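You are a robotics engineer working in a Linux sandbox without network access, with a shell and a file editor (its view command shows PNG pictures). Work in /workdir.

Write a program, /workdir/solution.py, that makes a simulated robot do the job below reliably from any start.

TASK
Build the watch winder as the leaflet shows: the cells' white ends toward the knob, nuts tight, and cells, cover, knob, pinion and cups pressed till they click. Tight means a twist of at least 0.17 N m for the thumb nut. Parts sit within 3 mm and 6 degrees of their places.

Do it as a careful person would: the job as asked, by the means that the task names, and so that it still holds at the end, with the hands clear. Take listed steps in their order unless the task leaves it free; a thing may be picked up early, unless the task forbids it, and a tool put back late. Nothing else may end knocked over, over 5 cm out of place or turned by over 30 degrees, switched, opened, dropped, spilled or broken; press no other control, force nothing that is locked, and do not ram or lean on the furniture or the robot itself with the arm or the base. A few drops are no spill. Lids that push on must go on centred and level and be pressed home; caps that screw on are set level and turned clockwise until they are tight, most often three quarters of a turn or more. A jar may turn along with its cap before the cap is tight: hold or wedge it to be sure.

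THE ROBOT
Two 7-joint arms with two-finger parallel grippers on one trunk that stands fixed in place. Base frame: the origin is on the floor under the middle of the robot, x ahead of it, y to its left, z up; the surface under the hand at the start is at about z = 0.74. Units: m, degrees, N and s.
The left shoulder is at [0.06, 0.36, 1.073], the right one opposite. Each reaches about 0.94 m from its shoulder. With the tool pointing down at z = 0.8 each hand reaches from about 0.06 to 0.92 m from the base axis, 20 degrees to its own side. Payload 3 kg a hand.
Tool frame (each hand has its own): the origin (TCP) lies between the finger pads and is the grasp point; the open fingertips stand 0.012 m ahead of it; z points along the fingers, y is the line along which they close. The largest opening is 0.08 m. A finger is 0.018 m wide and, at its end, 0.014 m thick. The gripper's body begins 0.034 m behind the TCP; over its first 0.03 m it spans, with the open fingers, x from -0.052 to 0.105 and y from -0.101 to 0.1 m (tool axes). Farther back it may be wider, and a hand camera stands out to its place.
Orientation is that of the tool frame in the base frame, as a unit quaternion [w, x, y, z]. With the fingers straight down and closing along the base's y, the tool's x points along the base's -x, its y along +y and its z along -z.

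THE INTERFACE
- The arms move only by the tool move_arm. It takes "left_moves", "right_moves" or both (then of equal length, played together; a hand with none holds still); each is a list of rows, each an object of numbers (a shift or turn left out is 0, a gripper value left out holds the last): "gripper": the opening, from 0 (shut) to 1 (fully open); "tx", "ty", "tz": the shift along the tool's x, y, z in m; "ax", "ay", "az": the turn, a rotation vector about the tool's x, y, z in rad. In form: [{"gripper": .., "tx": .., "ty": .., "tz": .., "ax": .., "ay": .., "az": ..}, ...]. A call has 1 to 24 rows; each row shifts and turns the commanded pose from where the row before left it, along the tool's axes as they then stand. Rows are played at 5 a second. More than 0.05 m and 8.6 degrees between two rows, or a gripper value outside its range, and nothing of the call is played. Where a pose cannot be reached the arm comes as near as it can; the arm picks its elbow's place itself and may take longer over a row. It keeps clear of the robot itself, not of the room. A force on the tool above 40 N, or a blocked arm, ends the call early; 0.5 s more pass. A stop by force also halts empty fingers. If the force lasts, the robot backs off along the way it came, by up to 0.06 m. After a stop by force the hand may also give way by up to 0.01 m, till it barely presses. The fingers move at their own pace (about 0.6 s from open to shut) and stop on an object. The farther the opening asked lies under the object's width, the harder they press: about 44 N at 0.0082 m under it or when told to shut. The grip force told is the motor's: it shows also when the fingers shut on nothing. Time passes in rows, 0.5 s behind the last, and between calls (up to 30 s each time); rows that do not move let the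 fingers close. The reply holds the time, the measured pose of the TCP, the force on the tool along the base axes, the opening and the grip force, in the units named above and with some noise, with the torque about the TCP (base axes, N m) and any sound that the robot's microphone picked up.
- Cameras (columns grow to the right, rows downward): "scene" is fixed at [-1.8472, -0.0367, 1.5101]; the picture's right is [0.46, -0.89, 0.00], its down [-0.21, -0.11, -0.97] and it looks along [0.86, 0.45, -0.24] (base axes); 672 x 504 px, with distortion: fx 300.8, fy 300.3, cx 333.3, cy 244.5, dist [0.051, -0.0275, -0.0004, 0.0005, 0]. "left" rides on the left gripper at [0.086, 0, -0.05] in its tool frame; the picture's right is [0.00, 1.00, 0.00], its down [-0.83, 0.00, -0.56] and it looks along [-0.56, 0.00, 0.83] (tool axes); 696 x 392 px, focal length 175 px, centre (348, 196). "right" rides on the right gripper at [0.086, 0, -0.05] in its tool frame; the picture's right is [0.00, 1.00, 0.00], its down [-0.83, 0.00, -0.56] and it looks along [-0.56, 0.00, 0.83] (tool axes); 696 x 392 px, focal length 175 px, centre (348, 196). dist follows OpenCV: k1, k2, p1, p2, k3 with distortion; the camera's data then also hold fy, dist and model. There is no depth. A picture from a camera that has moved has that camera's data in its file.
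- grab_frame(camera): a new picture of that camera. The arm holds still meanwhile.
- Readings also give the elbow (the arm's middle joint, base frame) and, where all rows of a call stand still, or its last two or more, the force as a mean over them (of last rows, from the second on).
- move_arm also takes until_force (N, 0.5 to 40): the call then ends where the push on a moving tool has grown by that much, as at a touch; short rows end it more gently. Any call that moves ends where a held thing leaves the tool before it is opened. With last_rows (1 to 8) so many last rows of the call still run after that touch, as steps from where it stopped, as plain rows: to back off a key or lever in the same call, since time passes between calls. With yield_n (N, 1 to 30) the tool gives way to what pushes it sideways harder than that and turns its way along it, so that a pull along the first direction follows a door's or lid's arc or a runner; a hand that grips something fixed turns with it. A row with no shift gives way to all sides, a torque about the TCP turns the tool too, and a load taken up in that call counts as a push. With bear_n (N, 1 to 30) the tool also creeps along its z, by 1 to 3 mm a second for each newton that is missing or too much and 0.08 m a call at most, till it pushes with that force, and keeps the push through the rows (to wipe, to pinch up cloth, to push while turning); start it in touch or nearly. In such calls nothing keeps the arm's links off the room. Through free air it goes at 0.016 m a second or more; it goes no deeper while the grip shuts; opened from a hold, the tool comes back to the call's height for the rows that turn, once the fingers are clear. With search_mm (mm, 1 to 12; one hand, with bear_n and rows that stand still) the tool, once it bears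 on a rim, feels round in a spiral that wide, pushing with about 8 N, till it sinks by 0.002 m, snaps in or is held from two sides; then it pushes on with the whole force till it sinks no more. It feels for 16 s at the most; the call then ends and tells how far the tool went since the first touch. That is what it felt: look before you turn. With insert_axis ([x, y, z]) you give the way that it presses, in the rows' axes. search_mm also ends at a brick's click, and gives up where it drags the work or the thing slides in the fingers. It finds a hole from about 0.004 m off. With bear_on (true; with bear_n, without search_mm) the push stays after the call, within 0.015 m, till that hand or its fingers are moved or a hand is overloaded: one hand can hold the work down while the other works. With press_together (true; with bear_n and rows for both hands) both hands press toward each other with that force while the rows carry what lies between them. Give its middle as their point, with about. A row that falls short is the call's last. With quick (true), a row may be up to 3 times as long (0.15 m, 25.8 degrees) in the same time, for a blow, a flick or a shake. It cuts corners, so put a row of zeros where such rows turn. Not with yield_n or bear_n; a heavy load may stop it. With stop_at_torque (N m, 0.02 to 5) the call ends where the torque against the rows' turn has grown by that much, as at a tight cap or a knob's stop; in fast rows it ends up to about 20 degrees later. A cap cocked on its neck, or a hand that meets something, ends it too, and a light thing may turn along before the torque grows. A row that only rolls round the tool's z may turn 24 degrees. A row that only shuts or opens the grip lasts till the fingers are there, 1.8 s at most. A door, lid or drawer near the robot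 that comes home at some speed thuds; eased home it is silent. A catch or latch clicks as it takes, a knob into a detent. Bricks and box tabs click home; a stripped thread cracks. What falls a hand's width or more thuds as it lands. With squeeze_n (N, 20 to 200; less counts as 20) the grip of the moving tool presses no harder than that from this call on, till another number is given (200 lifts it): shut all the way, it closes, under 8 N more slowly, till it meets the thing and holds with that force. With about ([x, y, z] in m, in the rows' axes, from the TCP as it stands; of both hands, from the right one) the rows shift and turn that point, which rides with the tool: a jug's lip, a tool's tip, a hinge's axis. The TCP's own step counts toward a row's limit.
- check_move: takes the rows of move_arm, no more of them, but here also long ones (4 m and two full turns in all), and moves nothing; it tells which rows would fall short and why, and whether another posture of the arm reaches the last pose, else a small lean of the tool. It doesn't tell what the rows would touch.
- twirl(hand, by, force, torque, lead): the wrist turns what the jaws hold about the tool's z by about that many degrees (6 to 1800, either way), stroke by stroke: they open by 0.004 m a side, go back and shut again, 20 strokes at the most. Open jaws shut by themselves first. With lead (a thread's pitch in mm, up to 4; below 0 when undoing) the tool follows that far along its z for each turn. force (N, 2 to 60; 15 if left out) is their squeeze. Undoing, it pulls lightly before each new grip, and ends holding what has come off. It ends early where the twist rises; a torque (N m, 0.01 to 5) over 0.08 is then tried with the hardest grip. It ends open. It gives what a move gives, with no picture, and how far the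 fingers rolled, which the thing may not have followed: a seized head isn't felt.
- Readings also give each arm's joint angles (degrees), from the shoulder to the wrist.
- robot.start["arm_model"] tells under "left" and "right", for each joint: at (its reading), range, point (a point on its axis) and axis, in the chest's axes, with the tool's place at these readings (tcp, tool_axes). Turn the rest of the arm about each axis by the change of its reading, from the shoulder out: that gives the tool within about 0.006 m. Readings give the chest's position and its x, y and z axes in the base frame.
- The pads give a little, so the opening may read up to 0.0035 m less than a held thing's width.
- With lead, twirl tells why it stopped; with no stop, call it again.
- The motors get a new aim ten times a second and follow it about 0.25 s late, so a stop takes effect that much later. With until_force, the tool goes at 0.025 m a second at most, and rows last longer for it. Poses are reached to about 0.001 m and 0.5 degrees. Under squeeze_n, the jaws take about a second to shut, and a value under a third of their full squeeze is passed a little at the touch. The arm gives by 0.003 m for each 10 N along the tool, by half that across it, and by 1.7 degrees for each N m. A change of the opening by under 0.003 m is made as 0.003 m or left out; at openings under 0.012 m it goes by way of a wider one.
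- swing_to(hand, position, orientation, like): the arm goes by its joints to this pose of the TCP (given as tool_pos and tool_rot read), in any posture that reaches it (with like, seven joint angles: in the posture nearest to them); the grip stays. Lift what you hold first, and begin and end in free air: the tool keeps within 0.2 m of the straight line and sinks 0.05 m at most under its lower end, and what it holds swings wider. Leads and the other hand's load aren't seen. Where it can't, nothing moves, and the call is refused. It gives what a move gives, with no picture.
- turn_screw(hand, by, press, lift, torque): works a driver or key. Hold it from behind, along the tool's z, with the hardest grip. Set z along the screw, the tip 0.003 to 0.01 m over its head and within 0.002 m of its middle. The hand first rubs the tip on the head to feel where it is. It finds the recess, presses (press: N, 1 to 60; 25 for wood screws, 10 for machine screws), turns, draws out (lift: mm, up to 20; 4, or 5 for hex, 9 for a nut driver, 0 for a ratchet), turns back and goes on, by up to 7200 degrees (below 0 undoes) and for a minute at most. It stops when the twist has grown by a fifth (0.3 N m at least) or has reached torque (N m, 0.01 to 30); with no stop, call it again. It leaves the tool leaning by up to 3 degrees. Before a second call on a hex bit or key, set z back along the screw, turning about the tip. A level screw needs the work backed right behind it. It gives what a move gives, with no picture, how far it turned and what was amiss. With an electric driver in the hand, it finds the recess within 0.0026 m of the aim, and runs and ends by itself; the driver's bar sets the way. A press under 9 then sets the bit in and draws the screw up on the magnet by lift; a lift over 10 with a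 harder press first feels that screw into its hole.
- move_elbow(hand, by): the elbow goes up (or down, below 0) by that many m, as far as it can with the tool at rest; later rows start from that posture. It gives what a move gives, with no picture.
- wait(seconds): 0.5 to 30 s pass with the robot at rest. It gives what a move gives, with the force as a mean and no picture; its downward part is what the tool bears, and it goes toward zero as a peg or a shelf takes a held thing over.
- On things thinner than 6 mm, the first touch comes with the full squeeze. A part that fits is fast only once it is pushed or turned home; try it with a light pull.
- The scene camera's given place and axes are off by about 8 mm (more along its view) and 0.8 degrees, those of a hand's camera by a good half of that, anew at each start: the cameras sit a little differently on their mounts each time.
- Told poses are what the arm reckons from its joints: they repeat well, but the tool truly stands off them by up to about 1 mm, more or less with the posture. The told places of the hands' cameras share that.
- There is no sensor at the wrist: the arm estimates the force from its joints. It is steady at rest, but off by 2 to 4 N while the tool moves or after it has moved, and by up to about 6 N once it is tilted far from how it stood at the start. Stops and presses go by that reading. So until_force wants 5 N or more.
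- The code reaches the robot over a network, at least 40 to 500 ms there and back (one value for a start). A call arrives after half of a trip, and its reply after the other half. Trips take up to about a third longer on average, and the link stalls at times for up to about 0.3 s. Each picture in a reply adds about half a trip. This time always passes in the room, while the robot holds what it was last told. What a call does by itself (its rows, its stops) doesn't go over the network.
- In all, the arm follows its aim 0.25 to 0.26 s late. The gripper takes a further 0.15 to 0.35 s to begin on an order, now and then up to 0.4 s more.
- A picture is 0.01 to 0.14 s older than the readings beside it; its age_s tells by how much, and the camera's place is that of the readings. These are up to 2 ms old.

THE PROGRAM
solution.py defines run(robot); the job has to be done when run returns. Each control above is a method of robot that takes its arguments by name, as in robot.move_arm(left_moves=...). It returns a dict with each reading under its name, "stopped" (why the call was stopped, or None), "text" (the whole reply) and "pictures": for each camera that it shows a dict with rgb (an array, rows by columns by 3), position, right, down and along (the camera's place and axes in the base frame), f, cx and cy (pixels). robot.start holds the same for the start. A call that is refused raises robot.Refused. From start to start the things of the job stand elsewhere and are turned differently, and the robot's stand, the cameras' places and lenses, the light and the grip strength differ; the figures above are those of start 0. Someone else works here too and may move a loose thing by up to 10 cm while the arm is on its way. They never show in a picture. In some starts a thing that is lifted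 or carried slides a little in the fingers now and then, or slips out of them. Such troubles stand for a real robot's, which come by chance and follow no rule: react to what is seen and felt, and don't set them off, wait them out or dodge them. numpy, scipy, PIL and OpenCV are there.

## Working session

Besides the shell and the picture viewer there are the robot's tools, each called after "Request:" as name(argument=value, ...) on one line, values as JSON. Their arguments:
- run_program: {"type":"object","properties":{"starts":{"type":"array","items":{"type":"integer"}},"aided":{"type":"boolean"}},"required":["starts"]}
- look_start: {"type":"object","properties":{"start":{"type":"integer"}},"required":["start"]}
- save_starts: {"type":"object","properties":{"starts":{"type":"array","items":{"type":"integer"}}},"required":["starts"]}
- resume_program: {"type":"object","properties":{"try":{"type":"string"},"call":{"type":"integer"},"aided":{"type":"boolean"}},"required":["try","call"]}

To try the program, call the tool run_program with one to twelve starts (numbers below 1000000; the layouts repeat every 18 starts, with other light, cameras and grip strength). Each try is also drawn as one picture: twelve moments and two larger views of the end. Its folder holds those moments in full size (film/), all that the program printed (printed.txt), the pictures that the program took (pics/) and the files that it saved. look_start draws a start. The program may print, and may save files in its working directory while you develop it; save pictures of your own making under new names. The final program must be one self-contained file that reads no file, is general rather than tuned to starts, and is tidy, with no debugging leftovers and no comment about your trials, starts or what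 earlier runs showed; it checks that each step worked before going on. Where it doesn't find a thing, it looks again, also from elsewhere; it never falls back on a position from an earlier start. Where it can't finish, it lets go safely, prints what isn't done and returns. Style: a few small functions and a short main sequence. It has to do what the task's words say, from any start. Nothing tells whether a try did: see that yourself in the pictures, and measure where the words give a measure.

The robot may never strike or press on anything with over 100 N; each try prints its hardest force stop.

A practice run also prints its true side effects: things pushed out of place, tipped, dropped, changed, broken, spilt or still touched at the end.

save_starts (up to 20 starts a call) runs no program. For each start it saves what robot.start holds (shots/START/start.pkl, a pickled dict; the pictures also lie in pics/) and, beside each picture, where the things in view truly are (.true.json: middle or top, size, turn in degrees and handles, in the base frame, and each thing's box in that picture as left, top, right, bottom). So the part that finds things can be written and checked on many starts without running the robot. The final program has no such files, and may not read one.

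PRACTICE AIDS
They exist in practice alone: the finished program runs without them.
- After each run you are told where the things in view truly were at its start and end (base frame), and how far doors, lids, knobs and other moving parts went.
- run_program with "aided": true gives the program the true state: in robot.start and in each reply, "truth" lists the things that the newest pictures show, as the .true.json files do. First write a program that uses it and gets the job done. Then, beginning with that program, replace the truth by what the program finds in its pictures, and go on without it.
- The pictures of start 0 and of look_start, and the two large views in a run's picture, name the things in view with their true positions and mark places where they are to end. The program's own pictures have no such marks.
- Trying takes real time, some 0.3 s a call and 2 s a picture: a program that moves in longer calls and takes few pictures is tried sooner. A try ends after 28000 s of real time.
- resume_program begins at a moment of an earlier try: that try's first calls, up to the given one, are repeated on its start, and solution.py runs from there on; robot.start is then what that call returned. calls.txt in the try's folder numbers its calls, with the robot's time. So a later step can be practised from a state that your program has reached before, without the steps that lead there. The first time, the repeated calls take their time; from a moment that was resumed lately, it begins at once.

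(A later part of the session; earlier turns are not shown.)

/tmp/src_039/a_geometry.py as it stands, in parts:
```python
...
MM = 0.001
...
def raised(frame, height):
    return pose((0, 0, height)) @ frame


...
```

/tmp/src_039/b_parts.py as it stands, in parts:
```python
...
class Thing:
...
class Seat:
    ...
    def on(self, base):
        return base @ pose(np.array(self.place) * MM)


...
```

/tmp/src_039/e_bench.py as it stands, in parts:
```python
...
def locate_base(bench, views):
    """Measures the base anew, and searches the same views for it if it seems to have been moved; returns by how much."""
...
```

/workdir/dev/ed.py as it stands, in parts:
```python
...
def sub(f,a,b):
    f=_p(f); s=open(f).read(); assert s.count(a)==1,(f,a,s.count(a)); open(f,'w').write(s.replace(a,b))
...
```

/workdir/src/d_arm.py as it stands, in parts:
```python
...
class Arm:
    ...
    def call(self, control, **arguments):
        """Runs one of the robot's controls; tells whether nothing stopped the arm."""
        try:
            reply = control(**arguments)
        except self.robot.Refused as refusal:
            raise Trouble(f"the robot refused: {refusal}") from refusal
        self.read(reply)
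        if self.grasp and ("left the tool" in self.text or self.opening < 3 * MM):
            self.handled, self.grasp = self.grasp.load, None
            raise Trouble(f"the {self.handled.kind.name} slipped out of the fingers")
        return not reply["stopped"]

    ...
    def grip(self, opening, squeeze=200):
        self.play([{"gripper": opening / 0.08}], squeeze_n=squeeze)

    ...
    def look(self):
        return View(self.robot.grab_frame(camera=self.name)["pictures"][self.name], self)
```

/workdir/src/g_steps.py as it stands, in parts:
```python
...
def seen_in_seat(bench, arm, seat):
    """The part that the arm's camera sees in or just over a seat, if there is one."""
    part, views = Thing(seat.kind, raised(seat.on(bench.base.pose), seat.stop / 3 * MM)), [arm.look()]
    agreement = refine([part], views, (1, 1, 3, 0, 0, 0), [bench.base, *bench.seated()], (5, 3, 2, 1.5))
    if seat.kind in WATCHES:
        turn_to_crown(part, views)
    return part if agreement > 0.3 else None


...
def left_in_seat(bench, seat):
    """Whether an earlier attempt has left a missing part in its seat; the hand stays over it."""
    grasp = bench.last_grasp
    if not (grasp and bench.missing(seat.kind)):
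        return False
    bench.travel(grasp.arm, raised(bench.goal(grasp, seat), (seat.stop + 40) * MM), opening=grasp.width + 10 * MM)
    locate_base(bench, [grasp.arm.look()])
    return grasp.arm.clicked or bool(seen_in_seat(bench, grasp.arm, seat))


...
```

```bash
cd /workdir; cat src/f_plans.py; cat dev/log.py
```

```text
# ---------------------------------------------------------------- choosing grasps and places

LEANS = (-35, 52)  # as far as the hand can lean either way with the fingertips at the table
DRAGGED = (box(224, 110, 0, 40), box(20, 40, 0, 40, 0, -57))


@dataclass(eq=False)
class Grasp:
    """An arm's hold on a thing: the tool's pose in the thing's frame and the width between the pads."""

    arm: Arm
    thing: Thing
    offset: np.ndarray
    width: float
    sag: float = 9 * MM  # how far the thing may have slid down in the fingers

    @property
    def tool(self):
        return self.thing.pose @ self.offset

    @property
    def load(self):
        return Thing(self.thing.kind, self.arm.tool @ np.linalg.inv(self.offset))


def effort(arm, tool):
    return (arm.strain(tool) ** 4).sum() + 5 * abs(tool[2, 1]) + 0.3 * (apart(arm.tool, arm.parking) < 0.02)


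def leaned(place, yaw, lean, aside=0):
    """A tool moved aside along its x and leaned about its closing axis, raised so that the fingers' corners come no lower."""
    turn = np.radians(lean)
    lift = (12 * np.cos(turn) + 9 * abs(np.sin(turn)) - 12) * MM
    return raised(hand_pose(np.array(place) * MM, yaw) @ twist((aside * MM, 0, 0, 0, turn, 0)), lift)


def has_room(bench, grasp, margin, limit=1.0):
    """Whether the hand reaches a grasp and its fingers meet nothing else as they close."""
    return (bench.allows(grasp.arm, grasp.tool, grasp.width + 10 * MM, grasp.thing, limit, margin)
            and bench.allows(grasp.arm, grasp.tool, grasp.width, grasp.thing, limit, 0))


def usable(bench, thing, holds, margin=3 * MM):
    """The grasps by these offsets and widths that are in reach and clear of all else and have not failed before, easiest first."""
    for grasp in sorted((Grasp(arm, thing, *hold) for hold in holds for arm in bench.arms), key=lambda grasp: effort(grasp.arm, grasp.tool)):
        if (grasp.width < 0.065 and not any(alike(grasp.tool, tool, 0.4) for tool in bench.failed)
                and has_room(bench, grasp, margin) and not Thing(HOUSING, grasp.tool).touches(thing, 3 * MM)):
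            yield grasp


def grasps(bench, thing, aside=0, lean=0):
    """The usual grasps of a thing, square to its sides."""
    kind = thing.kind
    offsets = [leaned((0, 0, kind.grip), yaw, lean, aside) for yaw in range(0, 360, 15 if kind.round else 90)]
    return usable(bench, thing, [(offset, kind.width(offset[:3, 1])) for offset in offsets])


def pinch(kind, offset, slack=0.6 * MM):
    """The offset centred between the sides that the pads would meet, and their distance, if they lie opposite and well on the pads."""
    points = carry(np.linalg.inv(offset), kind.wires)
    inside = 9 * MM - abs(points[:, ::2] - (0, 3 * MM)).max(1)
    met, points = points[inside > -1 * MM, 1], points[inside > 2.5 * MM]
    if len(points):
        first, second = (points[abs(points[:, 1] - side) < slack, ::2] for side in (met.min(), met.max()))
        if (np.linalg.norm(first[:, None] - second, axis=2) < 0.12 * np.ptp(met)).any() and np.ptp(met) > 8 * MM:
            return [(offset @ pose((0, (met.min() + met.max()) / 2, 0)), np.ptp(met))]
    return []


def pinches(bench, thing, utmost=1.0):
    """Any grasps that lift a thing, however it lies: the usual ones at growing leans, then random ones with ever less hold and room."""
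    kind, chance = thing.kind, np.random.default_rng(bench.surveys)
    for lean in (0, 10, -10, 20, -20, 30, -30, 42, -42, 52, -52):
        yield from (grasp for grasp in grasps(bench, thing, 0, lean) if pinch(kind, grasp.offset))
    anchor = np.linalg.inv(thing.pose) @ levelled(thing.pose @ pose((0, 0, kind.grip * MM)))
    for daring in np.sqrt(np.arange(0.02, utmost ** 2, 5e-5)):
        yaw, lean, aside, rise, roll = chance.uniform(-1, 1, 5) * (180, 52, daring * (6 + kind.size / 3 / MM), daring * 14, daring * 0.25)
        offset = anchor @ leaned((0, 0, abs(rise)), yaw, lean, aside) @ twist((0, 0, 0, roll, 0, 0))
        for grasp in usable(bench, thing, pinch(kind, offset, (0.6 + 2 * daring ** 4) * MM), (2 - 2 * daring) * MM):
            if not any(Thing(hand_shape(round(grasp.width / MM) + gap), grasp.tool).touches(thing, 0) for gap in (3, 10)):
                yield grasp


def seatings(bench, grasp, seat):
    """The turns of a grasped part at which the arm reaches its seat with the fingers across the base, easiest first."""
    tools = {turn: seat.on(bench.base.pose) @ pose(yaw=turn) @ grasp.offset for turn in range(0, 360, seat.kind.period or 15)}
    return sorted((effort(grasp.arm, tool), turn) for turn, tool in tools.items()
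                  if grasp.arm.strain(tool).max() < 1 and (seat.kind in WATCHES or abs(tool[:3, 1] @ bench.base.pose[:3, 1]) > 0.999))


def direct_grasp(bench, parts, seat):
    """The easiest upright grasp that takes one of the parts to the seat, if there is one."""
    rated = [(effort(grasp.arm, grasp.tool) + cost, grasp)
             for part in parts if not (part.kind.tilt or part.perched)
             for grasp in grasps(bench, part) for cost, _ in seatings(bench, grasp, seat)[:1]]
    return min(rated, key=lambda pair: pair[0])[1] if rated else None


def turning_grasps(bench, thing):
    """The grasps that lean toward a toppled thing's top, the widest turns first."""
    kind = thing.kind
    aside = max(3, kind.corners[:, 1].max() / MM - 26)
    leans = LEANS if kind.round or kind.long else (*LEANS, -20, 37)
    return [grasp for lean in leans for grasp in grasps(bench, thing, -aside * np.sign(lean), lean)
            if kind.round or grasp.offset[1, 2] > 0.1 or kind.period == 180 and grasp.offset[1, 2] < -0.1]


def leads_on(bench, thing, seat):
    """Whether a grasp takes the thing a step further: toward upright, or to its seat."""
    return bool(turning_grasps(bench, thing) if thing.kind.tilt else direct_grasp(bench, [thing], seat))


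def first_to_move(bench, thing, utmost):
    """The thing itself if a hand gets at it, else a neighbour that keeps the hands from it, else nothing."""
    nearest = sorted(bench.loose, key=lambda other: apart(other.pose, thing.pose))[:4]
    if any(pinches(bench.without(*nearest), thing, utmost)):
        for k, other in enumerate(nearest):
            if any(pinches(bench.without(*nearest[:k + 1]), thing, utmost)):
                return other
    return None


def free_spots(bench, thing, others):
    """Places on the table with room for the thing and the fingers, the nearest first."""
    spots = np.array(list(itertools.product(np.arange(0.3, 0.85, 0.015), np.arange(-0.55, 0.55, 0.015), [TABLE])))
    spots = spots[bench.table.holds(spots + (0, 0, 0.01), -thing.kind.size - 0.03)]
    room = cKDTree(np.vstack([carry(other.pose, other.kind.cloud)[:, :2] for other in others])).query(spots[:, :2])[0]
    for other in others:
        room[other.kind.solids[0].holds(carry(np.linalg.inv(other.pose), spots), 5 * MM)] = 0
    shortfall = np.maximum(thing.kind.corners[:, 1].max() + 0.045 - room, 0)
    order = np.argsort(np.linalg.norm(spots - thing.place, axis=1) + 30 * shortfall)
    return spots[order[shortfall[order] < 0.03]]


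def stopover(bench, grasp, seat=None, keep_clear=(), hand=None):
    """A pose on the table to which the grasp can take its thing, level or with the hand as given, and from which that can go to its seat."""
    arm, kind, cleared = grasp.arm, grasp.thing.kind, bench.without(grasp.thing)
    tipped = np.eye(4) if hand is None else hand @ np.linalg.inv(grasp.offset)
    tipped = raised(tipped, max(0, -carry(tipped, kind.corners)[:, 2].min()))
    others = [*cleared.things(), *bench.shunned, *keep_clear]
    takers = [other for other in bench.arms if not seat or reaches_over(other, seat.on(bench.base.pose)[:3, 3])]
    for spot in free_spots(bench, grasp.thing, others):
        if any(reaches_over(other, spot, 0.9) for other in takers):
            places = [pose(spot, yaw) @ tipped for yaw in range(0, 360, 30)]
            for place in sorted(places, key=lambda place: effort(arm, place @ grasp.offset))[:8]:
                moved = settled(kind, place)
                if (cleared.allows(arm, place @ grasp.offset, grasp.width + 10 * MM, limit=0.95, margin=8 * MM)
                        and not any(moved.touches(other, 15 * MM) for other in others)
                        and (not (seat or moved.kind.tall) or leads_on(cleared, moved, seat))):
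                    return place
    return None


def fingertips_on(bench, thing):
    """Touches of the fingertips on a thing's top: set apart on a long one, shut on any other."""
    kind, level = thing.kind, np.linalg.inv(thing.pose) @ levelled(thing.pose)
    top = kind.corners[kind.corners[:, 2] > kind.height - MM].mean(0) / MM + (0, 0, 12)
    return [Grasp(arm, thing, level @ leaned(top, yaw + kind.tilt / 2 * kind.long, lean, aside), 0.052 * kind.long)
            for lean in (0, 20, -20, 35, -35) for aside in (0, 5, -5) for arm in bench.arms for yaw in range(90, 450, 180 if kind.long else 30)]


def slide_route(bench, thing, gain):
    """A touch on a thing's top, and the ends of the straight slide that wins it the most room and at least the gain."""
    kind, others = thing.kind, bench.things(but=thing)
    room = cKDTree(np.vstack([carry(other.pose, other.kind.cloud)[:, :2] for other in others]))
    touches = [touch for touch in fingertips_on(bench, thing) if bench.allows(touch.arm, touch.tool, touch.width, thing, margin=MM)]
    ways = np.insert(circle(2), 2, 0, 1)[slice(6, None, 12) if kind.tilt % 180 else slice(None)]
    best = room.query(thing.place[:2])[0] + gain, None, None
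    for turn, way in itertools.product((0, 6, -6) if kind.long else (0,), ways):
        free, steps = touches, []
        for length in np.arange(0.015, 0.3, 0.015):
            steps.append(levelled(thing.pose) @ pose(yaw=turn) @ pose(way * length) @ np.linalg.inv(levelled(thing.pose)))
            moved = Thing(kind, steps[-1] @ thing.pose)
            free = [touch for touch in free if bench.allows(touch.arm, steps[-1] @ touch.tool, touch.width, thing, margin=MM)]
            if not (free and bench.table.holds(moved.place + (0, 0, 0.01), -0.05)) or any(moved.touches(other, -1.5 * MM) for other in others):
                break
            rating = min(room.query(moved.place[:2])[0], 0.11 if kind.long else 0.06) - 0.04 * length - 3 * MM * bool(turn)
            if length > 0.02 and rating > best[0]:
                best = rating, free[0], (steps[0], steps[-1])
    return best[1:]


def turnover(bench, grasp):
    """A pose on the table at which the hand leans as far as it can the other way, and so stands its toppled thing up."""
    return stopover(bench, grasp, hand=leaned((0, 0, 15), 0, LEANS[int(grasp.offset[2, 0] < 0)]))


def landing(bench, grasp, seat=None, keep_clear=()):
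    """A stopover; a thing that the hand cannot turn level is set down as it was taken up."""
    place = stopover(bench, grasp, seat, keep_clear)
    return stopover(bench, grasp, None, keep_clear, pose((0, 0, 15 * MM), turn=grasp.tool[:3, :3])) if place is None and grasp.thing.perched else place


def reaches_over(arm, point, limit=0.99):
    return arm.strain(hand_pose(point + (0, 0, 0.02), arm.easy_yaw(point))).max() < limit


def workable(bench, base, spare=0.0):
    """Whether a base in this pose leaves an upright hand room and reach at each seat and at the bridge."""
    places = np.array([seat.on(base)[:3, 3] for seat in SEATS])
    feet = carry(np.linalg.inv(bench.leaflet.pose), places) * (1, 1, 0)
    hands = [thing.pose @ leaned((0, 0, BRIDGE.grip), 0, 0) for thing in bench.loose if thing.kind is BRIDGE]
    return (not LEAFLET.solids[0].holds(feet, 0.077 + spare).any()
            and all(any(reaches_over(arm, place, 0.98 - spare / 0.24) for arm in bench.arms) for place in places)
            and not any(Thing(piece, hand).touches(Thing(BASE, base), 5 * MM + spare / 2)
                        for hand in hands for piece in (HOUSING, hand_shape(42))))


def base_route(bench):
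    """Poses along which to slide the base to a workable place, and the loose things that lie in that way."""
    start, others = np.array([*bench.base.place[:2], yaw_of(bench.base.pose)]), bench.things(but=bench.base)
    points = np.vstack([carry(other.pose, other.kind.cloud) for other in others])
    owners = np.repeat(np.arange(len(others)), [len(other.kind.cloud) for other in others])
    near = (np.linalg.norm(points - bench.base.place, axis=1) < 0.35) & (points[:, 2] < TABLE + 0.04)
    points, owners, best = points[near], owners[near], (np.inf, None, None)
    for change in itertools.product(np.arange(-0.15, 0.01, 0.01), np.arange(-0.1, 0.11, 0.02), range(-90, 91, 10)):
        cost = np.linalg.norm(np.multiply(change, (1, 1, 0.0015)))
        if cost < best[0]:
            route = [pose((x, y, TABLE), yaw) for x, y, yaw in np.linspace(start, start + change, 9)[1:]]
            swept = np.any([solid.holds(carry(np.linalg.inv(step), points), 8 * MM) for step in route for solid in DRAGGED], 0)
            in_way = [others[owner] for owner in set(owners[swept])]
            cost += sum(0.1 if thing in bench.loose and thing.kind is not BRIDGE else np.inf for thing in in_way)
            if cost < best[0] and workable(bench, route[-1], spare=0.012):
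                best = cost, route, in_way
    if not best[1]:
        raise Trouble("there is no room to draw the base within reach")
    return best[1:]


def base_grasp(bench, route):
    """A grasp of the base, by the motor's pocket and the front edge, that can follow the route."""
    for lean, yaw, arm in itertools.product((0, 3, -3, 6, -6), (0, 180), bench.arms):
        offset = leaned((0, -23.5, BASE.grip + 6 - 12), yaw, lean) @ pose((0, 0, -6 * MM))
        if all(bench.allows(arm, step @ offset, 0.071, but=bench.base) for step in (bench.base.pose, *route)):
            return Grasp(arm, bench.base, offset, 0.0625)
    raise Trouble("no hand gets hold of the base")


# ======== development logging
import pickle, re, time, os
np.set_printoptions(precision=2,suppress=True,linewidth=200)
LOG=open('log.txt','w'); T0=time.time(); DEV=dict(n=0,clock=0,truth=[],views=[],bench=None,seen={})
def log(*a): print(*a,file=LOG); LOG.flush()
def pstr(T): return np.r_[T[:3,3]*1000,Rotation.from_matrix(T[:3,:3]).as_euler('xyz',degrees=True)].round(1)
def _extra(t): return ' | '.join(l for l in t.split('\n') if not re.match(r'(left|right|clock|chest)',l)).replace("the force on the tool changed by as much as was asked; the commanded pose now lies on the row's line, as far along as the tool got",'TOUCH')[:400]
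_call=Arm.call
def _call2(self,control,**kw):
    def ctl(**kw):
        r=control(**kw); DEV['n']+=1; DEV['clock']=r['clock']; h=self.name; rows=kw.get(h+'_moves')
        w,x,y,z=r[h+'_tool_rot']; T=pose(r[h+'_tool_pos'],turn=Rotation.from_quat([x,y,z,w]).as_matrix())
        o={k:v for k,v in kw.items() if not k.endswith('_moves') and k!='hand'}
        log(f"    #{DEV['n']} {r['clock']:.1f} {h[0]} {len(rows) if rows else '-'}{o or ''} {(T[:3,3]*1000).round(1)} yaw {yaw_of(T[:3,:3]@DOWN):.1f} lean {np.linalg.norm(lean_of(T)):.1f} j {[round(j) for j in r[h+'_joint angles']]} F {[round(f) for f in r[h+'_contact_force']]} w {r[h+'_grip_width']*1000:.1f} g {r[h+'_grasp_force']} {_extra(r['text'])}")
        return r
    return _call(self,ctl,**kw)
Arm.call=_call2
def _look(self):
    r=self.robot.grab_frame(camera=self.name); DEV['n']+=1; pic=r['pictures'][self.name]; v=View(pic,self); v.n=DEV['n']; v.truth=r.get('truth') or []
    b=DEV['bench']; g=self.grasp
    rec=dict(n=v.n,arm=self.name,pic={k:x for k,x in pic.items() if k!='rgb'},tool=self.tool,opening=self.opening,mount=self.mount,truth=v.truth,held=g and (g.thing.kind.name,g.offset),state=_state(b))
    with open('views.pkl','ab') as f: pickle.dump(rec,f)
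    if not DEV.get('saved') is None or True: cv2.imwrite(f'v{v.n}.png',pic['rgb'][:,:,::-1])
    DEV['view']=v; log(f'    #{v.n} look {self.name}'); return v
Arm.look=_look
def _kn(k): return k.name+(f'#{k.upright.postures.index(k)}' if k.tilt else '')
def _state(b):
    return dict(done=len(b.done),surveys=b.surveys,mounts=[a.mount.round(7).tolist() for a in b.arms],table=b.table and b.table.corners.round(4).tolist(),
        things=[(_kn(t.kind),t.pose.round(6).tolist()) for t in (b.leaflet,b.base,*b.rests,*b.loose) if t],
        held=[a.grasp and (_kn(a.grasp.thing.kind),a.grasp.offset.round(6).tolist(),a.grasp.width) for a in b.arms])
NAMES={'base':'winder base','bridge':'brass bridge','cover':'cell cover','cup':'watch cup','pinion':'red pinion','knob':'speed knob'}
def _true(view,kind,p):
    c=[t for t in view.truth if t['name']==NAMES.get(kind.name,kind.name)]
    if not c: return 'no truth'
    t=min(c,key=lambda t:np.linalg.norm(np.array(t['centre'][:2])-p[:2,3]))
    d=p[:3,:3].T@(np.array([*t['centre'][:2],t['foot_top_z'][0]])-p[:3,3])*1000
    return f"true {d.round(1)} h {(t['foot_top_z'][1]-t['foot_top_z'][0])*1000:.0f} dyaw {wrap(t['yaw']-yaw_of(p),kind.period or 360) if kind.period else 0:.0f} tilt {t['tilt']}"
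def _wrap(name,before=None,after=None):
    f=globals()[name]
    def g(*a,**k):
        if before: before(*a,**k)
        try: r=f(*a,**k)
        except Trouble as e: log(f'  !{name}: {e}'); raise
        except Exception as e:
            import traceback; log(f'  !{name}: CRASH',traceback.format_exc()); raise
        if after: after(r,*a,**k)
        return r
    globals()[name]=g
def _fit_before(b,seat):
    log(f"FIT {SEATS.index(seat)} {seat.kind.name} call {DEV['n']} clock {DEV['clock']:.0f} real {time.time()-T0:.0f}")
    with open('states.txt','a') as f: f.write(repr((DEV['n'],_state(b)))+'\n')
_wrap('fit',_fit_before)
_wrap('take_stock',None,lambda r,b,views,kinds: log(' stock',pstr(b.base.pose),len(b.loose),'of',len(SEATS)-len(b.done),' '.join(f'{_kn(t.kind)}{(t.place[:2]*1000).round()}' for t in b.loose)))
_wrap('update_stock',None,lambda r,b,views: log(' stock',pstr(b.base.pose),len(b.loose),'of',len(SEATS)-len(b.done),' '.join(f'{_kn(t.kind)}{(t.place[:2]*1000).round()}' for t in b.loose)))
_wrap('left_in_seat',None,lambda r,b,seat: r and log(' LEFT IN SEAT'))
_wrap('calibrate',None,lambda r,b,arm,marks: log(' mount',arm.name,pstr(arm.mount)))
_wrap('approach',lambda b,g: log(f' approach {_kn(g.thing.kind)} {g.arm.name} {pstr(g.thing.pose)} lean {np.linalg.norm(lean_of(g.tool)):.0f} strain {g.arm.strain(g.tool)}'),
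      lambda r,b,g: log('  there',r,_kn(g.thing.kind),pstr(g.thing.pose),'agree %.2f'%measure(Thing(g.thing.kind,g.thing.pose),[DEV['view']],b.things(but=g.thing),(1.5,)),_true(DEV['view'],g.thing.kind,g.thing.pose)))
def _insp0(b,ts): DEV['i0']=DEV['n']; DEV['l0']=[x for x in b.loose if x not in ts]
def _insp(r,b,ts):
    f=[x for x in b.loose if x not in DEV['l0']]; t=ts[0] if ts else None
    if t: log(f" INSPECT {DEV['i0']} {DEV['n']} {_kn(t.kind)} {pstr(t.pose)[:2]} ->",*([_kn(f[0].kind),pstr(f[0].pose),_true(DEV['view'],t.kind,f[0].pose)] if f else ['nothing',_true(DEV['view'],t.kind,t.pose)]))
_wrap('inspect',_insp0,_insp)
_wrap('set_down',lambda b,g,p: log(f' set_down {g.thing.kind.name} {pstr(p)}'))
_wrap('slide',lambda b,h,st: log(' SLIDE',_kn(h.thing.kind),pstr(st[-1]@h.thing.pose)[:2]))
_wrap('relocate',lambda b,g,p: log(' RELOCATE',_kn(g.thing.kind),pstr(g.offset).round(),'w %.0f'%(g.width*1000)))
_wrap('drag_base',lambda b,route: log(' drag',pstr(b.base.pose),pstr(route[-1])))
_wrap('locate_base',None,lambda r,b,views: log('  base moved %.1f'%(r*1000),pstr(b.base.pose)[[0,1,5]],'agree %.2f'%measure(Thing(BASE,b.base.pose),views,[*b.seated(),*b.loose,*b.loads()],(1.5,)),_true(views[-1],BASE,b.base.pose)))
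def _hold(grasp,view):
    t=grasp.load; p=t.pose; a=refine([t],[view],(2,2,2,4,4,0 if t.kind.round else 2),(),(5,3,2,1.5))
    D=np.linalg.inv(view.tool); d=(D[:3,:3]@(t.place-p[:3,3]))*1000; r=D[:3,:3]@Rotation.from_matrix(t.pose[:3,:3]@p[:3,:3].T).as_rotvec(degrees=True)
    log('  hold agree %.2f'%a,d.round(1),r.round(1),_true(view,t.kind,p))
_wrap('check_hold',lambda g,v:(DEV.update(z=g.offset[2,3]),_hold(g,v)),lambda r,g,v:g.offset[2,3]>DEV['z'] and log('  SLID %.1f'%((g.offset[2,3]-DEV['z'])*1000)))
def _seated(r,bench,arm,seat):
    v=DEV['view']; home=seat.on(bench.base.pose); t=Thing(seat.kind,home); a=refine([t],[v],(1,1,3,2,2,0 if t.kind.round else 2),[bench.base,*bench.seated()])
    if seat.kind in WATCHES: turn_to_crown(t,[v])
    log('  SEATED',seat.kind.name,'click',arm.clicked,'agree %.2f'%a,pstr(np.linalg.inv(home)@t.pose),_true(v,seat.kind,home))
_wrap('confirm',None,_seated)
_st=Arm.straighten
def _st2(self): log('  straighten',self.name); _st(self)
Arm.straighten=_st2
for _n,_sig in (('press',0),('wiggle',0)):
    def _mk(n,f):
        def g(self,goal,*a,**k):
            r=f(self,goal,*a,**k); log(f'  {n}{a}{k or ""} h {r*1000:.1f} off {((self.tool-goal)[:2,3]*1000).round(1)} click {self.clicked}'); return r
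        return g
    setattr(Arm,_n,_mk(_n,getattr(Arm,_n)))
_binit=Bench.__init__
def _binit2(self,robot):
    _binit(self,robot); DEV['bench']=self
    if 'STATE' in globals():
        DEV['n'],s=STATE; KD={_kn(k):k for u in[BASE,LEAFLET,CELL_REST,BRIDGE_REST,*PARTS] for k in u.postures}; c=np.array(s['table']); self.table=Solid(c[:4]/MM,c[4:]/MM,edges=''); self.surveys=s['surveys']; self.stocked=True
        for a,m,h in zip(self.arms,s['mounts'],s['held']):
            a.mount=np.array(m); a.grasp=h and Grasp(a,Thing(KD[h[0]],np.eye(4)),np.array(h[1]),h[2])
        for n,p in s['things']:
            t=Thing(KD[n],np.array(p))
            if n=='leaflet': self.leaflet=t
            elif n=='base': self.base=t
            elif 'rest' in n: self.rests.append(t)
            else: self.loose.append(t)
        self.done=SEATS[:s['done']]
Bench.__init__=_binit2
if 'STATE' in globals():
    def run(robot):
        bench=Bench(robot)
        for seat in SEATS[len(bench.done):globals().get('UNTIL',99)]: persist(bench,fit,seat)
```

```bash
cd /workdir; ls; ls runs 2>/dev/null | tail -15; d=$(ls -d */040*139* 2>/dev/null | head -1); echo $d; cat dev/sm.sh
```

```text
dev
pics
runs
shots
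solution.py
src
start0
tools_truth.py
truth_all.txt
039_start157
039_start158
039_start159
040_start100
040_start103
040_start104
040_start106
040_start109
040_start138
040_start139
040_start148
040_start150
040_start153
040_start154
040_start158
runs/040_start139
#!/bin/bash
# sm.sh RUNNO : troubles and key events of each start of a run
for d in /workdir/runs/$1_*; do echo "== $(basename $d) $(grep '^FIT' $d/log.txt | tail -1)"; grep -E '^FIT|^  !|passed its limit|left the tool|thud|crack|^ drag' $d/log.txt | awk '/^FIT/{f=$2" "$3;next}{print "  ["f"] "$0}' | sed -E 's/ j \[[^]]*\]//; s/stops so far[^|]*\|//; s/\(the readings.*//' | cut -c1-${2:-210}; done
```

```bash
cd /workdir; grep -n -B4 -A6 "did not get where" runs/040_start139/log.txt | sed -E 's/ j \[[^]]*\]//' | cut -c1-330 | head -40; echo; grep -n -B4 -A4 "did not get where" runs/039_start150/log.txt | sed -E 's/ j \[[^]]*\]//' | cut -c1-330 | head -30
```

```text
(no output)
```

```bash
cd /workdir; grep -h "Attempt" runs/040_start139/printed.txt runs/039_start150/printed.txt; grep -n -B2 -A4 "left the tool" runs/040_start139/log.txt | sed -E 's/ j \[[^]]*\]//' | cut -c1-330 | head -60
```

```text
Attempt 1: the spacer slipped out of the fingers.
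Attempt 1: the cup slipped out of the fingers.
Attempt 2: the right arm did not get where it was sent.
Attempt 1: the cell slipped out of the fingers.
Attempt 1: the cell slipped out of the fingers.
Attempt 1: the cover slipped out of the fingers.
Attempt 1: the thumb nut slipped out of the fingers.
Attempt 2: the right arm did not get where it was sent.
Attempt 3: the thumb nut slipped out of the fingers.
Attempt 4: the thumb nut slipped out of the fingers.
587-  hold agree 0.89 [ 0.3  0.1 -0.6] [ 0.  -0.9 -0. ] true [ 0.3 -0.9  0.2] h 29 dyaw 0 tilt 0
588-    #464 712.9 r 1 [ 553.8 -189.4  816.1] yaw 59.7 lean 0.3 F [0, 0, 0] w 15.6 g 18.9 head pan, tilt: [-0.1, 44.7]
589:    #465 714.3 r 16 [ 596.  -163.7  818. ] yaw 71.0 lean 0.4 F [-1, -1, 0] w 0.0 g 0.1 head pan, tilt: [-0.1, 44.7] | stopped in row 4 (right hand): the held thing left the tool; the commanded pose is now the measured one
590-  !fit: the spacer slipped out of the fingers
591-    #466 715.4 r 2 [ 596.2 -164.   890.3] yaw 71.0 lean 0.3 F [-1, -1, 0] w 0.0 g 0.0 head pan, tilt: [-0.1, 44.7]
592-    #467 718.7 r 13 [ 349.4 -550.1 1050.1] yaw 0.0 lean 0.2 F [0, 1, -1] w 0.0 g 0.0 head pan, tilt: [-0.1, 44.7]
593-    #468 720.8 l 6 [399.9 379.7 929.2] yaw 0.1 lean 15.1 F [1, 1, 1] w 79.5 g 0.0 head pan, tilt: [-0.1, 44.7]
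--
1122-  hold agree 0.70 [-0.3 -0.1  0.4] [ 0.3 -1.1  0.1] no truth
1123- set_down cup [ 810. -385.  740.    0.    0.  -30.]
1124:    #924 1457.4 r 1 [ 891.5 -346.1  814.9] yaw 150.1 lean 20.0 F [-1, 0, 1] w 47.4 g 0.1 head pan, tilt: [-0.1, 44.7] | stopped in row 1 (right hand): the held thing left the tool; the commanded pose is now the measured one
1125-  !set_down: the cup slipped out of the fingers
1126-  !relocate: the cup slipped out of the fingers
1127-  !fit: the cup slipped out of the fingers
1128:    #925 1458.2 r 2 [ 891.2 -346.2  824. ] yaw 150.1 lean 20.0 F [-1, 0, 0] w 27.3 g 0.0 head pan, tilt: [-0.1, 44.7] | stopped in row 1 (right hand): the held thing left the tool; the commanded pose is now the measured one
1129-  straighten right
1130-    #926 1459.5 r 3 [ 891.  -345.9  939.4] yaw 150.1 lean 20.0 F [-1, -1, 1] w 0.9 g 0.1 head pan, tilt: [-0.1, 44.7]
1131-    #927 1464.6 r 22 [ 605.1 -360.7 1032.9] yaw -0.2 lean 0.3 F [0, -1, 0] w 0.9 g 0.0 head pan, tilt: [-0.1, 44.7]
1132-    #928 1465.5 r -{'by': 0.3} [ 605.1 -360.6 1033. ] yaw 0.1 lean 0.3 F [-1, -1, 0] w 0.9 g 0.0 head pan, tilt: [-0.1, 44.7]
```

```bash
cd /workdir; cp -r src /tmp/src_040; cd dev; python3 - <<'E'
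from ed import *
sub('d_arm','''            self.handled, self.grasp = self.grasp.load, None
            raise''','''            self.handled, width, self.grasp = self.grasp.load, self.grasp.width, None
            self.grip(width + 7 * MM)
            raise''')
sub('g_steps','''    part, views = Thing(seat.kind, raised(seat.on(bench.base.pose), seat.stop / 3 * MM)), [arm.look()]
''','''    views = [arm.look()]
    locate_base(bench, views)
    part = Thing(seat.kind, raised(seat.on(bench.base.pose), seat.stop / 3 * MM))
''')
sub('g_steps','''    locate_base(bench, [grasp.arm.look()])
    return grasp.arm.clicked or bool(seen_in_seat(bench, grasp.arm, seat))''','''    return bool(seen_in_seat(bench, grasp.arm, seat)) or grasp.arm.clicked''')
E
cd ..; cat src/b_parts.py src/c_edges.py
```

```text
# ---------------------------------------------------------------- the things of the job

@dataclass(eq=False)
class Kind:
    """A shape, its colours from above, the turn after which it repeats (0: round) and the TCP's height in a grasp."""

    name: str
    solids: list
    patches: list = ()
    period: int = 0
    grip: float = 0
    shiny: bool = False
    tilt: float = 0

    def __post_init__(self):
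        self.upright, self.turn, self.postures = self, np.eye(4), [self]
        self.edges = np.vstack([solid.edges for solid in self.solids])
        self.corners = np.vstack([solid.corners for solid in self.solids])
        self.cloud = np.vstack([solid.cloud for solid in self.solids])
        self.wires = np.vstack([solid.wires for solid in self.solids])
        self.size = np.linalg.norm(self.corners, axis=1).max()
        self.height = self.corners[:, 2].max()
        self.stress = np.float32([1, 1, 0.1 if self.shiny else 0.5])
        self.middle = (self.corners.min(0) + self.corners.max(0)) / 2
        self.long, self.tall = np.ptp(self.corners[:, :2]) > 0.1, self.height > 0.1
        self.round = bool(self.patches) and len(self.patches[0][1].corners) > 8 and self.tilt % 180 == 0

    def width(self, axis):
        """The width that fingers meet when they close along the axis."""
        return np.ptp(np.vstack([s.corners for s in self.solids if s.corners[:, 2].max() > (self.grip - 12) * MM]) @ axis)


@dataclass(eq=False)
class Thing:
    kind: Kind
    pose: np.ndarray
    halo: float = -0.15 * MM  # how far beyond its faces it counts as hiding others

    @property
    def place(self):
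        return self.pose[:3, 3]

    @property
    def perched(self):
        """Whether it lies on or against something else than it was laid out on."""
        return self.kind is not BRIDGE and (self.place[2] > TABLE + 2 * MM or self.pose[2, 2] < 0.998)

    def hides(self, points, eye):
        inverse = np.linalg.inv(self.pose)
        points, eye = carry(inverse, points), carry(inverse, eye)
        hidden = np.zeros(len(points), bool)
        if (np.linalg.norm(np.cross(unit(eye - points), eye), axis=1) < self.kind.size).any():
            for solid in self.kind.solids:
                hidden |= solid.hides(points, eye, self.halo)
        return hidden

    def touches(self, other, margin):
        if np.linalg.norm(self.place - other.place) > self.kind.size + other.kind.size + margin:
            return False
        for outer, inner in ((self, other), (other, self)):
            points = carry(np.linalg.inv(outer.pose) @ inner.pose, inner.kind.cloud)
            points = points[np.linalg.norm(points, axis=1) < outer.kind.size + margin]
            if len(points) and any(solid.holds(points, margin).any() for solid in outer.kind.solids):
                return True
        return False


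@lru_cache
def hand_shape(opening):
    """The gripper in the tool's frame, at an opening in whole mm."""
    solids = [HOUSING.solids[0]]
    for side in (1, -1):
        rings = [[(x * wide, side * opening / 2 + (side + y) * thick / 2, z) for x, y in ((1, -1), (1, 1), (-1, 1), (-1, -1))]
                 for wide, thick, z in ((13, 30, -34), (10, 15, 13))]
        solids.append(Solid(*rings, edges=""))
    return Kind("hand", solids)


def add_toppled(kind, *tilts, roll=0, yaw=0, period=360, colour=None):
    """Adds the ways in which a kind lies after tipping about x, each with its origin under its widest part."""
    for tilt in tilts:
        turn = pose(turn=Rotation.from_euler("xzx", (roll, yaw, tilt), degrees=True).as_matrix())
        corners, waist = carry(turn, kind.corners), carry(turn, (0, 0, min(kind.solids[0].corners[-1, 2] - 2 * MM, 14.5 * MM)))
        turn[:3, 3] = -(corners[:, 0].min() + corners[:, 0].max()) / 2, -waist[1], -corners[:, 2].min()
        grip = max(15, (waist[2] + turn[2, 3]) / MM, np.ptp(corners[:, 2]) / MM - 29)
        lying = Kind(kind.name, [solid.moved(turn) for solid in kind.solids], [(colour or paint, solid.moved(turn)) for paint, solid in kind.patches],
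                     kind.period if tilt == 180 else period, grip, kind.shiny, tilt)
        lying.upright, lying.turn = kind, turn
        kind.postures.append(lying)


def in_posture(thing):
    """The same thing, described by that of its postures to which it lies nearest."""
    kind = thing.kind.upright
    rolls = range(0, 360, 2 if kind is CELL else 180 if kind in (BRIDGE, SPACER) else 360)
    twins = Rotation.from_euler("xz", list(itertools.product(rolls, range(0, 360, 2 if kind.round else kind.period))), degrees=True).as_matrix()
    frame = thing.pose @ thing.kind.turn
    levelness = frame[2, :3] @ twins @ np.transpose([posture.turn[2, :3] for posture in kind.postures])
    levelness -= 1e-3 * abs(frame[2, :3] @ twins[:, :, :1])
    twin, posture = np.unravel_index(levelness.round(5).argmax(), levelness.shape)
    twin, posture = twins[twin], kind.postures[posture]
    return Thing(posture, frame @ pose(kind.middle - twin @ kind.middle, turn=twin) @ np.linalg.inv(posture.turn))


def settled(kind, place):
    """How a thing that is let go on the table in this pose comes to rest."""
    thing = in_posture(Thing(kind, place))
    return Thing(thing.kind, at_height(levelled(thing.pose), TABLE))


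def mirrored(make):
    return [make(side) for side in (1, -1)]


# Colours beside the table's, as logarithms: red over green, green over blue, lightness.
DARK, BLACK, STEEL, CREAM = (0.15, 0.1, -0.9), (0.1, 0.1, -1.2), (0.14, 0.11, 0.15), (0.17, 0.18, 0.3)
GOLD, BROWN, WOOD, WINE = (0.35, 0.82, -0.15), (0.48, 0.34, -0.53), (0.4, 0.48, -0.1), (0.68, 0.04, -0.86)
RED, GREEN, BLUE, CUSHION = (0.95, 0.27, -0.3), (-0.38, 0.4, -0.36), (0.0, -0.15, -0.25), (0.21, 0.27, 0.15)

CAMERA_PROFILE = (-53, -100), (-53, -46), (-43, -33), (72, -33), (104, -55), (107, -100)
HOUSING = Kind("gripper and camera", [box(70, 210, -100, -33, edges=""),
                                      Solid(*[[(x, y, z) for x, z in CAMERA_PROFILE] for y in (-27, 27)], edges="")])
BASE = Kind("base", [box(223.9, 110, 3.7, 21.7),
                     *mirrored(lambda s: disc(6, 22, 70, 98 * s, 20, "")),
                     *mirrored(lambda s: disc(14, 22, 36, 52 * s, 20, "")),
                     *mirrored(lambda s: disc(6, 36, 58, 52 * s, 20, "")),
                     *mirrored(lambda s: disc(6, 22, 45, 17.5 * s, 20, "")),
                     *mirrored(lambda s: box(4, 21, 22, 36, 57 * s, -38, "")),
                     box(6, 21, 22, 36, 0, -38, ""), box(110, 21, 22, 24, 0, -38, ""), disc(6, 22, 32, 86, -38, "")],
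            [(DARK, box(224, 110, 0, 22)), ((0.1, 0.1, -0.2), box(116, 21, 0, 22, 0, -38))], 360, 24)
SHOULDERS = mirrored(lambda s: mark(14, 36, 52 * s, 20))
FITTINGS = Kind("fittings of the base", [*SHOULDERS, box(21, 25, 21.6, 21.7, 0, 20, "h"), box(118, 21, 22, 24, 0, -38, "h"),
                                         *mirrored(lambda s: box(4, 21, 22, 36, 57 * s, -38, "h"))])
BASE_IN_DETAIL = Kind("base", [*BASE.solids, *SHOULDERS, *mirrored(lambda s: mark(5, 70, 98 * s, 20)),
                               *mirrored(lambda s: mark(6, 58, 52 * s, 20))])
CELL = Kind("cell", [rod(13.7, -24.5, 12.5), rod(13.7, 12.5, 24.3)],
            [(GREEN, box(49, 14, 0, 8)), (CREAM, box(12, 14, 0, 14, 18.5))], 360, 13)
COVER = Kind("cover", [box(124.8, 28.3, 0, 20.3), box(119, 22.5, 0, 0.01, edges="l")], [(BROWN, box(125, 28, 0, 20))], 180, 20)
KNOB = Kind("knob", [disc(24, 0, 14, edges="lh"), disc(21.5, 14, 16, edges="h"), bore(7)], [(STEEL, disc(23, 0, 16))], 0, 18, shiny=True)
MOTOR = Kind("motor", [box(20, 24, 0, 21.5, edges=""), box(20, 24, 21.5, 25, edges="h"), disc(3, 25, 38, edges="")],
             [(STEEL, box(20, 24, 0, 25)), (RED, box(20, 24, 21.5, 25))], 180, 30)
PINION = Kind("pinion", [disc(16.4, 0, 8), disc(12, 8, 14, edges="hs"), mark(3, 14), bore(3)], [(RED, disc(16, 0, 10))], 0, 13.5)
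SMALL_GEAR = Kind("small gear", [disc(20, 0, 5), disc(12, 5, 13, edges="hs"), mark(4, 13), bore(4)],
                  [(CREAM, disc(18, 0, 9)), ((0.15, 0.15, -0.2), mark(4, 13))], 0, 19)
LARGE_GEAR = Kind("large gear", [disc(48.6, 0, 5), disc(15.3, 5, 23, edges="s"), disc(9.6, 23, 32, edges="hs")],
                  [(GOLD, disc(48, 0, 5))], 0, 22)
SPACER = Kind("spacer", [disc(16, 0, 29), mark(7.7, 29), bore(7.7)], [(STEEL, disc(16, 0, 29)), (BLACK, mark(7.7, 29))], 0, 27)
BRIDGE = Kind("bridge", [box(215.8, 31.7, 0, 6), box(60.4, 18.4, 5.99, 6, edges="h"),
                         *mirrored(lambda s: mark(7.4, 6, 98 * s)), *mirrored(lambda s: mark(17.7, 6, 52 * s))],
              [(GOLD, box(216, 32, 0, 20)), (BROWN, box(60, 18, 0, 6))], 180, 13)
NUT = Kind("thumb nut", [disc(23.8, 4, 13), disc(12, 0, 4, edges="l"), mark(6.2, 13), bore(6.2)],
           [(GOLD, disc(24, 0, 13)), (DARK, mark(6, 13))], 0, 14)
CUP = Kind("cup", [disc(57.8, 2, 27), mark(53, 27)], [(WINE, disc(58, 0, 20))], 0, 24)
WATCH = [disc(51.7, 0, 23, edges="ls"), disc(46, 23, 25, edges="h"), disc(38, 26, 37, edges="h"), mark(34.4, 37)]
GOLD_WATCH = Kind("gold watch", WATCH, [((0.2, 0.35, 0.05), disc(50, 0, 33)), (CREAM, disc(33, 0, 33))], 360, 30)
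SILVER_WATCH = Kind("silver watch", WATCH, [((0.17, 0.18, 0), disc(50, 0, 35)), (BLUE, disc(33, 0, 35))], 360, 30)
CELL_REST = Kind("cell rest", [box(132, 28, 0, 7.8), *[box(6, 4, 7.8, 13, x, y, "") for x in (-56, -18, 18, 56) for y in (-9.7, 9.7)]],
                 [(WOOD, box(132, 28, 0, 8))], 180)
BRIDGE_REST = Kind("bridge rest", [box(162, 50, 0, 5), *mirrored(lambda s: box(14, 58, 0, 14, 72 * s))], [(WOOD, box(162, 52, 0, 6))], 180)
LEAFLET = Kind("leaflet", [Solid([(193, -226, 0), (193, 226, 0), (-3, 226, 0), (-3, -226, 0)],
                                 [(97, -226, 265), (97, 226, 265), (93, 226, 265), (93, -226, 265)])])
WATCHES = GOLD_WATCH, SILVER_WATCH
for part, tilts in ((KNOB, (90, 180)), (MOTOR, (90,)), (PINION, (103, 180, 90)), (SMALL_GEAR, (112, 180)), (LARGE_GEAR, (123,)),
                    (NUT, (90, 180)), (CUP, (90, 180))):
    add_toppled(part, *tilts)
for part in WATCHES:
    add_toppled(part, 90, 116, 180, colour=CUSHION)
add_toppled(SPACER, 90, period=180)
add_toppled(MOTOR, 90, yaw=90)
add_toppled(COVER, 90, 180, yaw=90)
add_toppled(COVER, 180, roll=90, yaw=90)
add_toppled(COVER, 180, roll=-90, yaw=90)
PARTS = [BRIDGE, COVER, CUP, LARGE_GEAR, GOLD_WATCH, SILVER_WATCH, CELL, MOTOR, NUT, PINION, SPACER, SMALL_GEAR, KNOB]


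@dataclass(eq=False)
class Seat:
    """A part's place on the base (mm) and, as heights over that place, where its guide begins and where it first bears."""

    kind: Kind
    place: tuple
    guide: float
    stop: float = 0
    click: float = 0  # where a fingertip presses it till it clicks

    def on(self, base):
        return base @ pose(np.array(self.place) * MM)


SEATS = [*mirrored(lambda s: Seat(CELL, (29 * s, -38, 25), 10, 5.5, 14)),
         Seat(KNOB, (86, -38, 22), 10, 1.3, 16), Seat(COVER, (0, -38, 22), 15, 1.3, 21),
         Seat(MOTOR, (0, 20, 8), 14), Seat(PINION, (0, 20, 35), 11, 1.3, 14),
         *mirrored(lambda s: Seat(SMALL_GEAR, (17.5 * s, 20, 36), 9.5)),
         *mirrored(lambda s: Seat(LARGE_GEAR, (52 * s, 20, 36), 22.5)),
         *mirrored(lambda s: Seat(SPACER, (98 * s, 20, 22), 47.5)),
         Seat(BRIDGE, (0, 20, 51), 19),
         *mirrored(lambda s: Seat(NUT, (98 * s, 20, 57), 13, 6)),
         *mirrored(lambda s: Seat(CUP, (52 * s, 20, 59), 9, 1.3, 12)),
         Seat(GOLD_WATCH, (-52, 20, 71), 15), Seat(SILVER_WATCH, (52, 20, 71), 15)]


# ---------------------------------------------------------------- measuring by edges

class View:
    """A picture of a hand camera, with the hand as it stood."""

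    def __init__(self, picture, arm):
        axes = np.stack([picture[key] for key in ("right", "down", "along")], 1)
        self.told = pose(picture["position"], turn=Rotation.from_matrix(axes).as_matrix())
        self.lens = np.array([[picture["f"], 0, picture["cx"] - 0.5], [0, picture["f"], picture["cy"] - 0.5], [0, 0, 1]])
        self.image = picture["rgb"]
        self.arm, self.tool = arm, arm.tool
        self.hand = Thing(hand_shape(round(arm.opening / MM)), arm.tool)

    @property
    def camera(self):
        return self.told @ self.arm.mount

    def project(self, points):
        local = carry(np.linalg.inv(self.camera), points) @ self.lens.T
        return local[..., :2] / np.maximum(local[..., 2:], 1e-6)

    def frames(self, pixels, margin=4):
        return ((pixels > margin) & (pixels < np.array(self.image.shape[1::-1]) - 1 - margin)).all(-1)


def sample(image, pixels):
    pixels = np.clip(pixels, -9, 9999).astype(np.float32)
    return np.float32(cv2.remap(image, pixels[..., 0], pixels[..., 1], cv2.INTER_LINEAR, borderMode=cv2.BORDER_REPLICATE))


def outline(thing, view, blockers):
    """The edge points of a thing that the view shows, their pixels and the edges' normals there."""
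    eye = view.camera[:3, 3]
    edges = thing.kind.edges
    sight = carry(np.linalg.inv(thing.pose), eye) - edges[:, :3]
    first, second = (sight * edges[:, 6:9]).sum(1) > 0, (sight * edges[:, 9:12]).sum(1) > 0
    edges = edges[(first ^ second) | (first & second & (edges[:, 12] > 0))]
    points, along = carry(thing.pose, edges[:, :3]), edges[:, 3:6] @ thing.pose[:3, :3].T
    seen = view.frames(view.project(points))
    for other in {thing, view.hand, *blockers}:
        seen[seen] = ~other.hides(points[seen], eye)
    pixels = view.project(points[seen])
    normals = unit(view.project(points[seen] + along[seen] * 1e-4) - pixels) @ np.array([[0, -1], [1, 0]])
    return points[seen], pixels, normals


def edge_offsets(view, pixels, normals, reach):
    """How far along each normal the picture's nearest strong edge lies, and how clear it is."""
    steps = np.arange(-reach - 1, reach + 1.01, 0.25)
    lines = pixels[:, None] + normals[:, None] * steps[:, None]
    profile = sum(sample(view.image, lines + side * normals[:, None, ::-1] * (1, -1)) for side in (-0.8, 0, 0.8)) / 3
    slope = cv2.GaussianBlur(np.linalg.norm(profile[:, 6:] - profile[:, :-6], axis=2), (7, 1), 1.5)
    before, here, after, steps = slope[:, :-2], slope[:, 1:-1], slope[:, 2:], steps[4:-4]
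    peaks = here * (here >= before) * (here > after)
    best = np.arange(len(pixels)), (peaks * np.exp(-0.5 * (steps / reach) ** 2)).argmax(1)
    shift = (before - after)[best] / np.minimum(2 * (before - 2 * here + after)[best], -1e-6)
    return steps[best[1]] + 0.25 * np.clip(shift, -1, 1), np.clip((peaks[best] - 5) / 20, 0, 1)


def twist(step):
    return pose(step[:3], turn=Rotation.from_rotvec(step[3:]).as_matrix())


def edge_equations(thing, view, blockers, reach):
    """Per edge point: its offset, its clarity and how a twist of the thing or the camera moves it."""
    points, pixels, normals = outline(thing, view, blockers)
    if len(points) == 0:
        return np.zeros((0, 14))
    local = carry(np.linalg.inv(view.camera), points)
    lean = (normals * local[:, :2]).sum(1) / local[:, 2]
    by_camera = np.column_stack([normals, -lean]) * view.lens[0, 0] / local[:, 2:]
    by_thing = by_camera @ view.camera[:3, :3].T @ thing.pose[:3, :3]
    own = carry(np.linalg.inv(thing.pose), points)
    return np.column_stack([*edge_offsets(view, pixels, normals, reach), by_thing, np.cross(own, by_thing),
                            -by_camera, -np.cross(local, by_camera)])


def refine(things, views, play, blockers=(), reaches=(3, 2, 1.5), mount_play=(0, 0, 0, 0, 0, 0)):
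    """Fits the things' poses, and on request the camera's mount, to the edges in the views.

    The plays are the expected errors in mm and degrees. Returns the share of edges that agree.
    """
    scale = np.tile(np.repeat([MM, np.pi / 180], 3), len(things) + 1) * np.concatenate([play] * len(things) + [mount_play])
    moved, agreement = np.zeros(len(scale)), 0.0
    for reach in reaches:
        blocks = [np.vstack([edge_equations(thing, view, blockers, reach) for view in views]) for thing in things]
        offsets, clarity = np.vstack(blocks)[:, :2].T
        if len(offsets) < 10:
            return 0.0
        rows = np.vstack([np.hstack([np.kron(np.eye(len(things))[i], block[:, 2:8]), block[:, 8:]])
                          for i, block in enumerate(blocks)]) * scale
        step = np.zeros(len(scale))
        for width in reach * np.array([0.6, 0.4, 0.3, 0.25, 0.25, 0.25]):
            weights = clarity / (1 + ((rows @ step - offsets) / width) ** 2)
            step = np.linalg.solve(rows.T @ (rows * weights[:, None]) + np.eye(len(scale)), rows.T @ (weights * offsets) - moved)
        moved += step
        *shifts, mount_shift = (step * scale).reshape(-1, 6)
        for thing, shift in zip(things, shifts):
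            thing.pose = thing.pose @ twist(shift)
        views[0].arm.mount = views[0].arm.mount @ twist(mount_shift)
        agreement = np.mean(clarity * (abs(rows @ step - offsets) < 0.8))
    return agreement


def evidence(thing, views, blockers):
    """How many more of a thing's edge points the views bear out than chance would."""
    offsets, clarity = np.vstack([edge_equations(thing, view, blockers, 1.5) for view in views])[:, :2].T
    return (clarity * (abs(offsets) < 0.8) - 0.33).sum()


def best_fit(thing, views, blockers, reaches, play, shifts):
    """Fits a thing from its supposed pose and, lest the fit catch on a wrong edge, from shifted ones (mm); returns the agreement."""
    start, best, result = thing.pose, -1e6, 0.0
    for shift in [(0, 0, 0), *shifts]:
        trial = Thing(thing.kind, start @ pose(np.array(shift) * MM))
        agreement = refine([trial], views, play, blockers, reaches)
        rating = evidence(trial, views, blockers)
        if rating > best + 0.2 * abs(best) + 8:
            thing.pose, best, result = trial.pose, rating, agreement
        if result > 0.85:
            break
    return result


def measure(thing, views, blockers=(), reaches=(4, 2, 1.5)):
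    """Fits the place of a thing whose height and slope are known."""
    play = 3, 3, 0, 0, 0, 0 if thing.kind.round or thing.kind.tall else 4
    return best_fit(thing, views, blockers, reaches, play, [(7, 0, 0), (-7, 0, 0), (0, 6, 0), (0, -6, 0), (14, 0, 0), (-14, 0, 0)])
```

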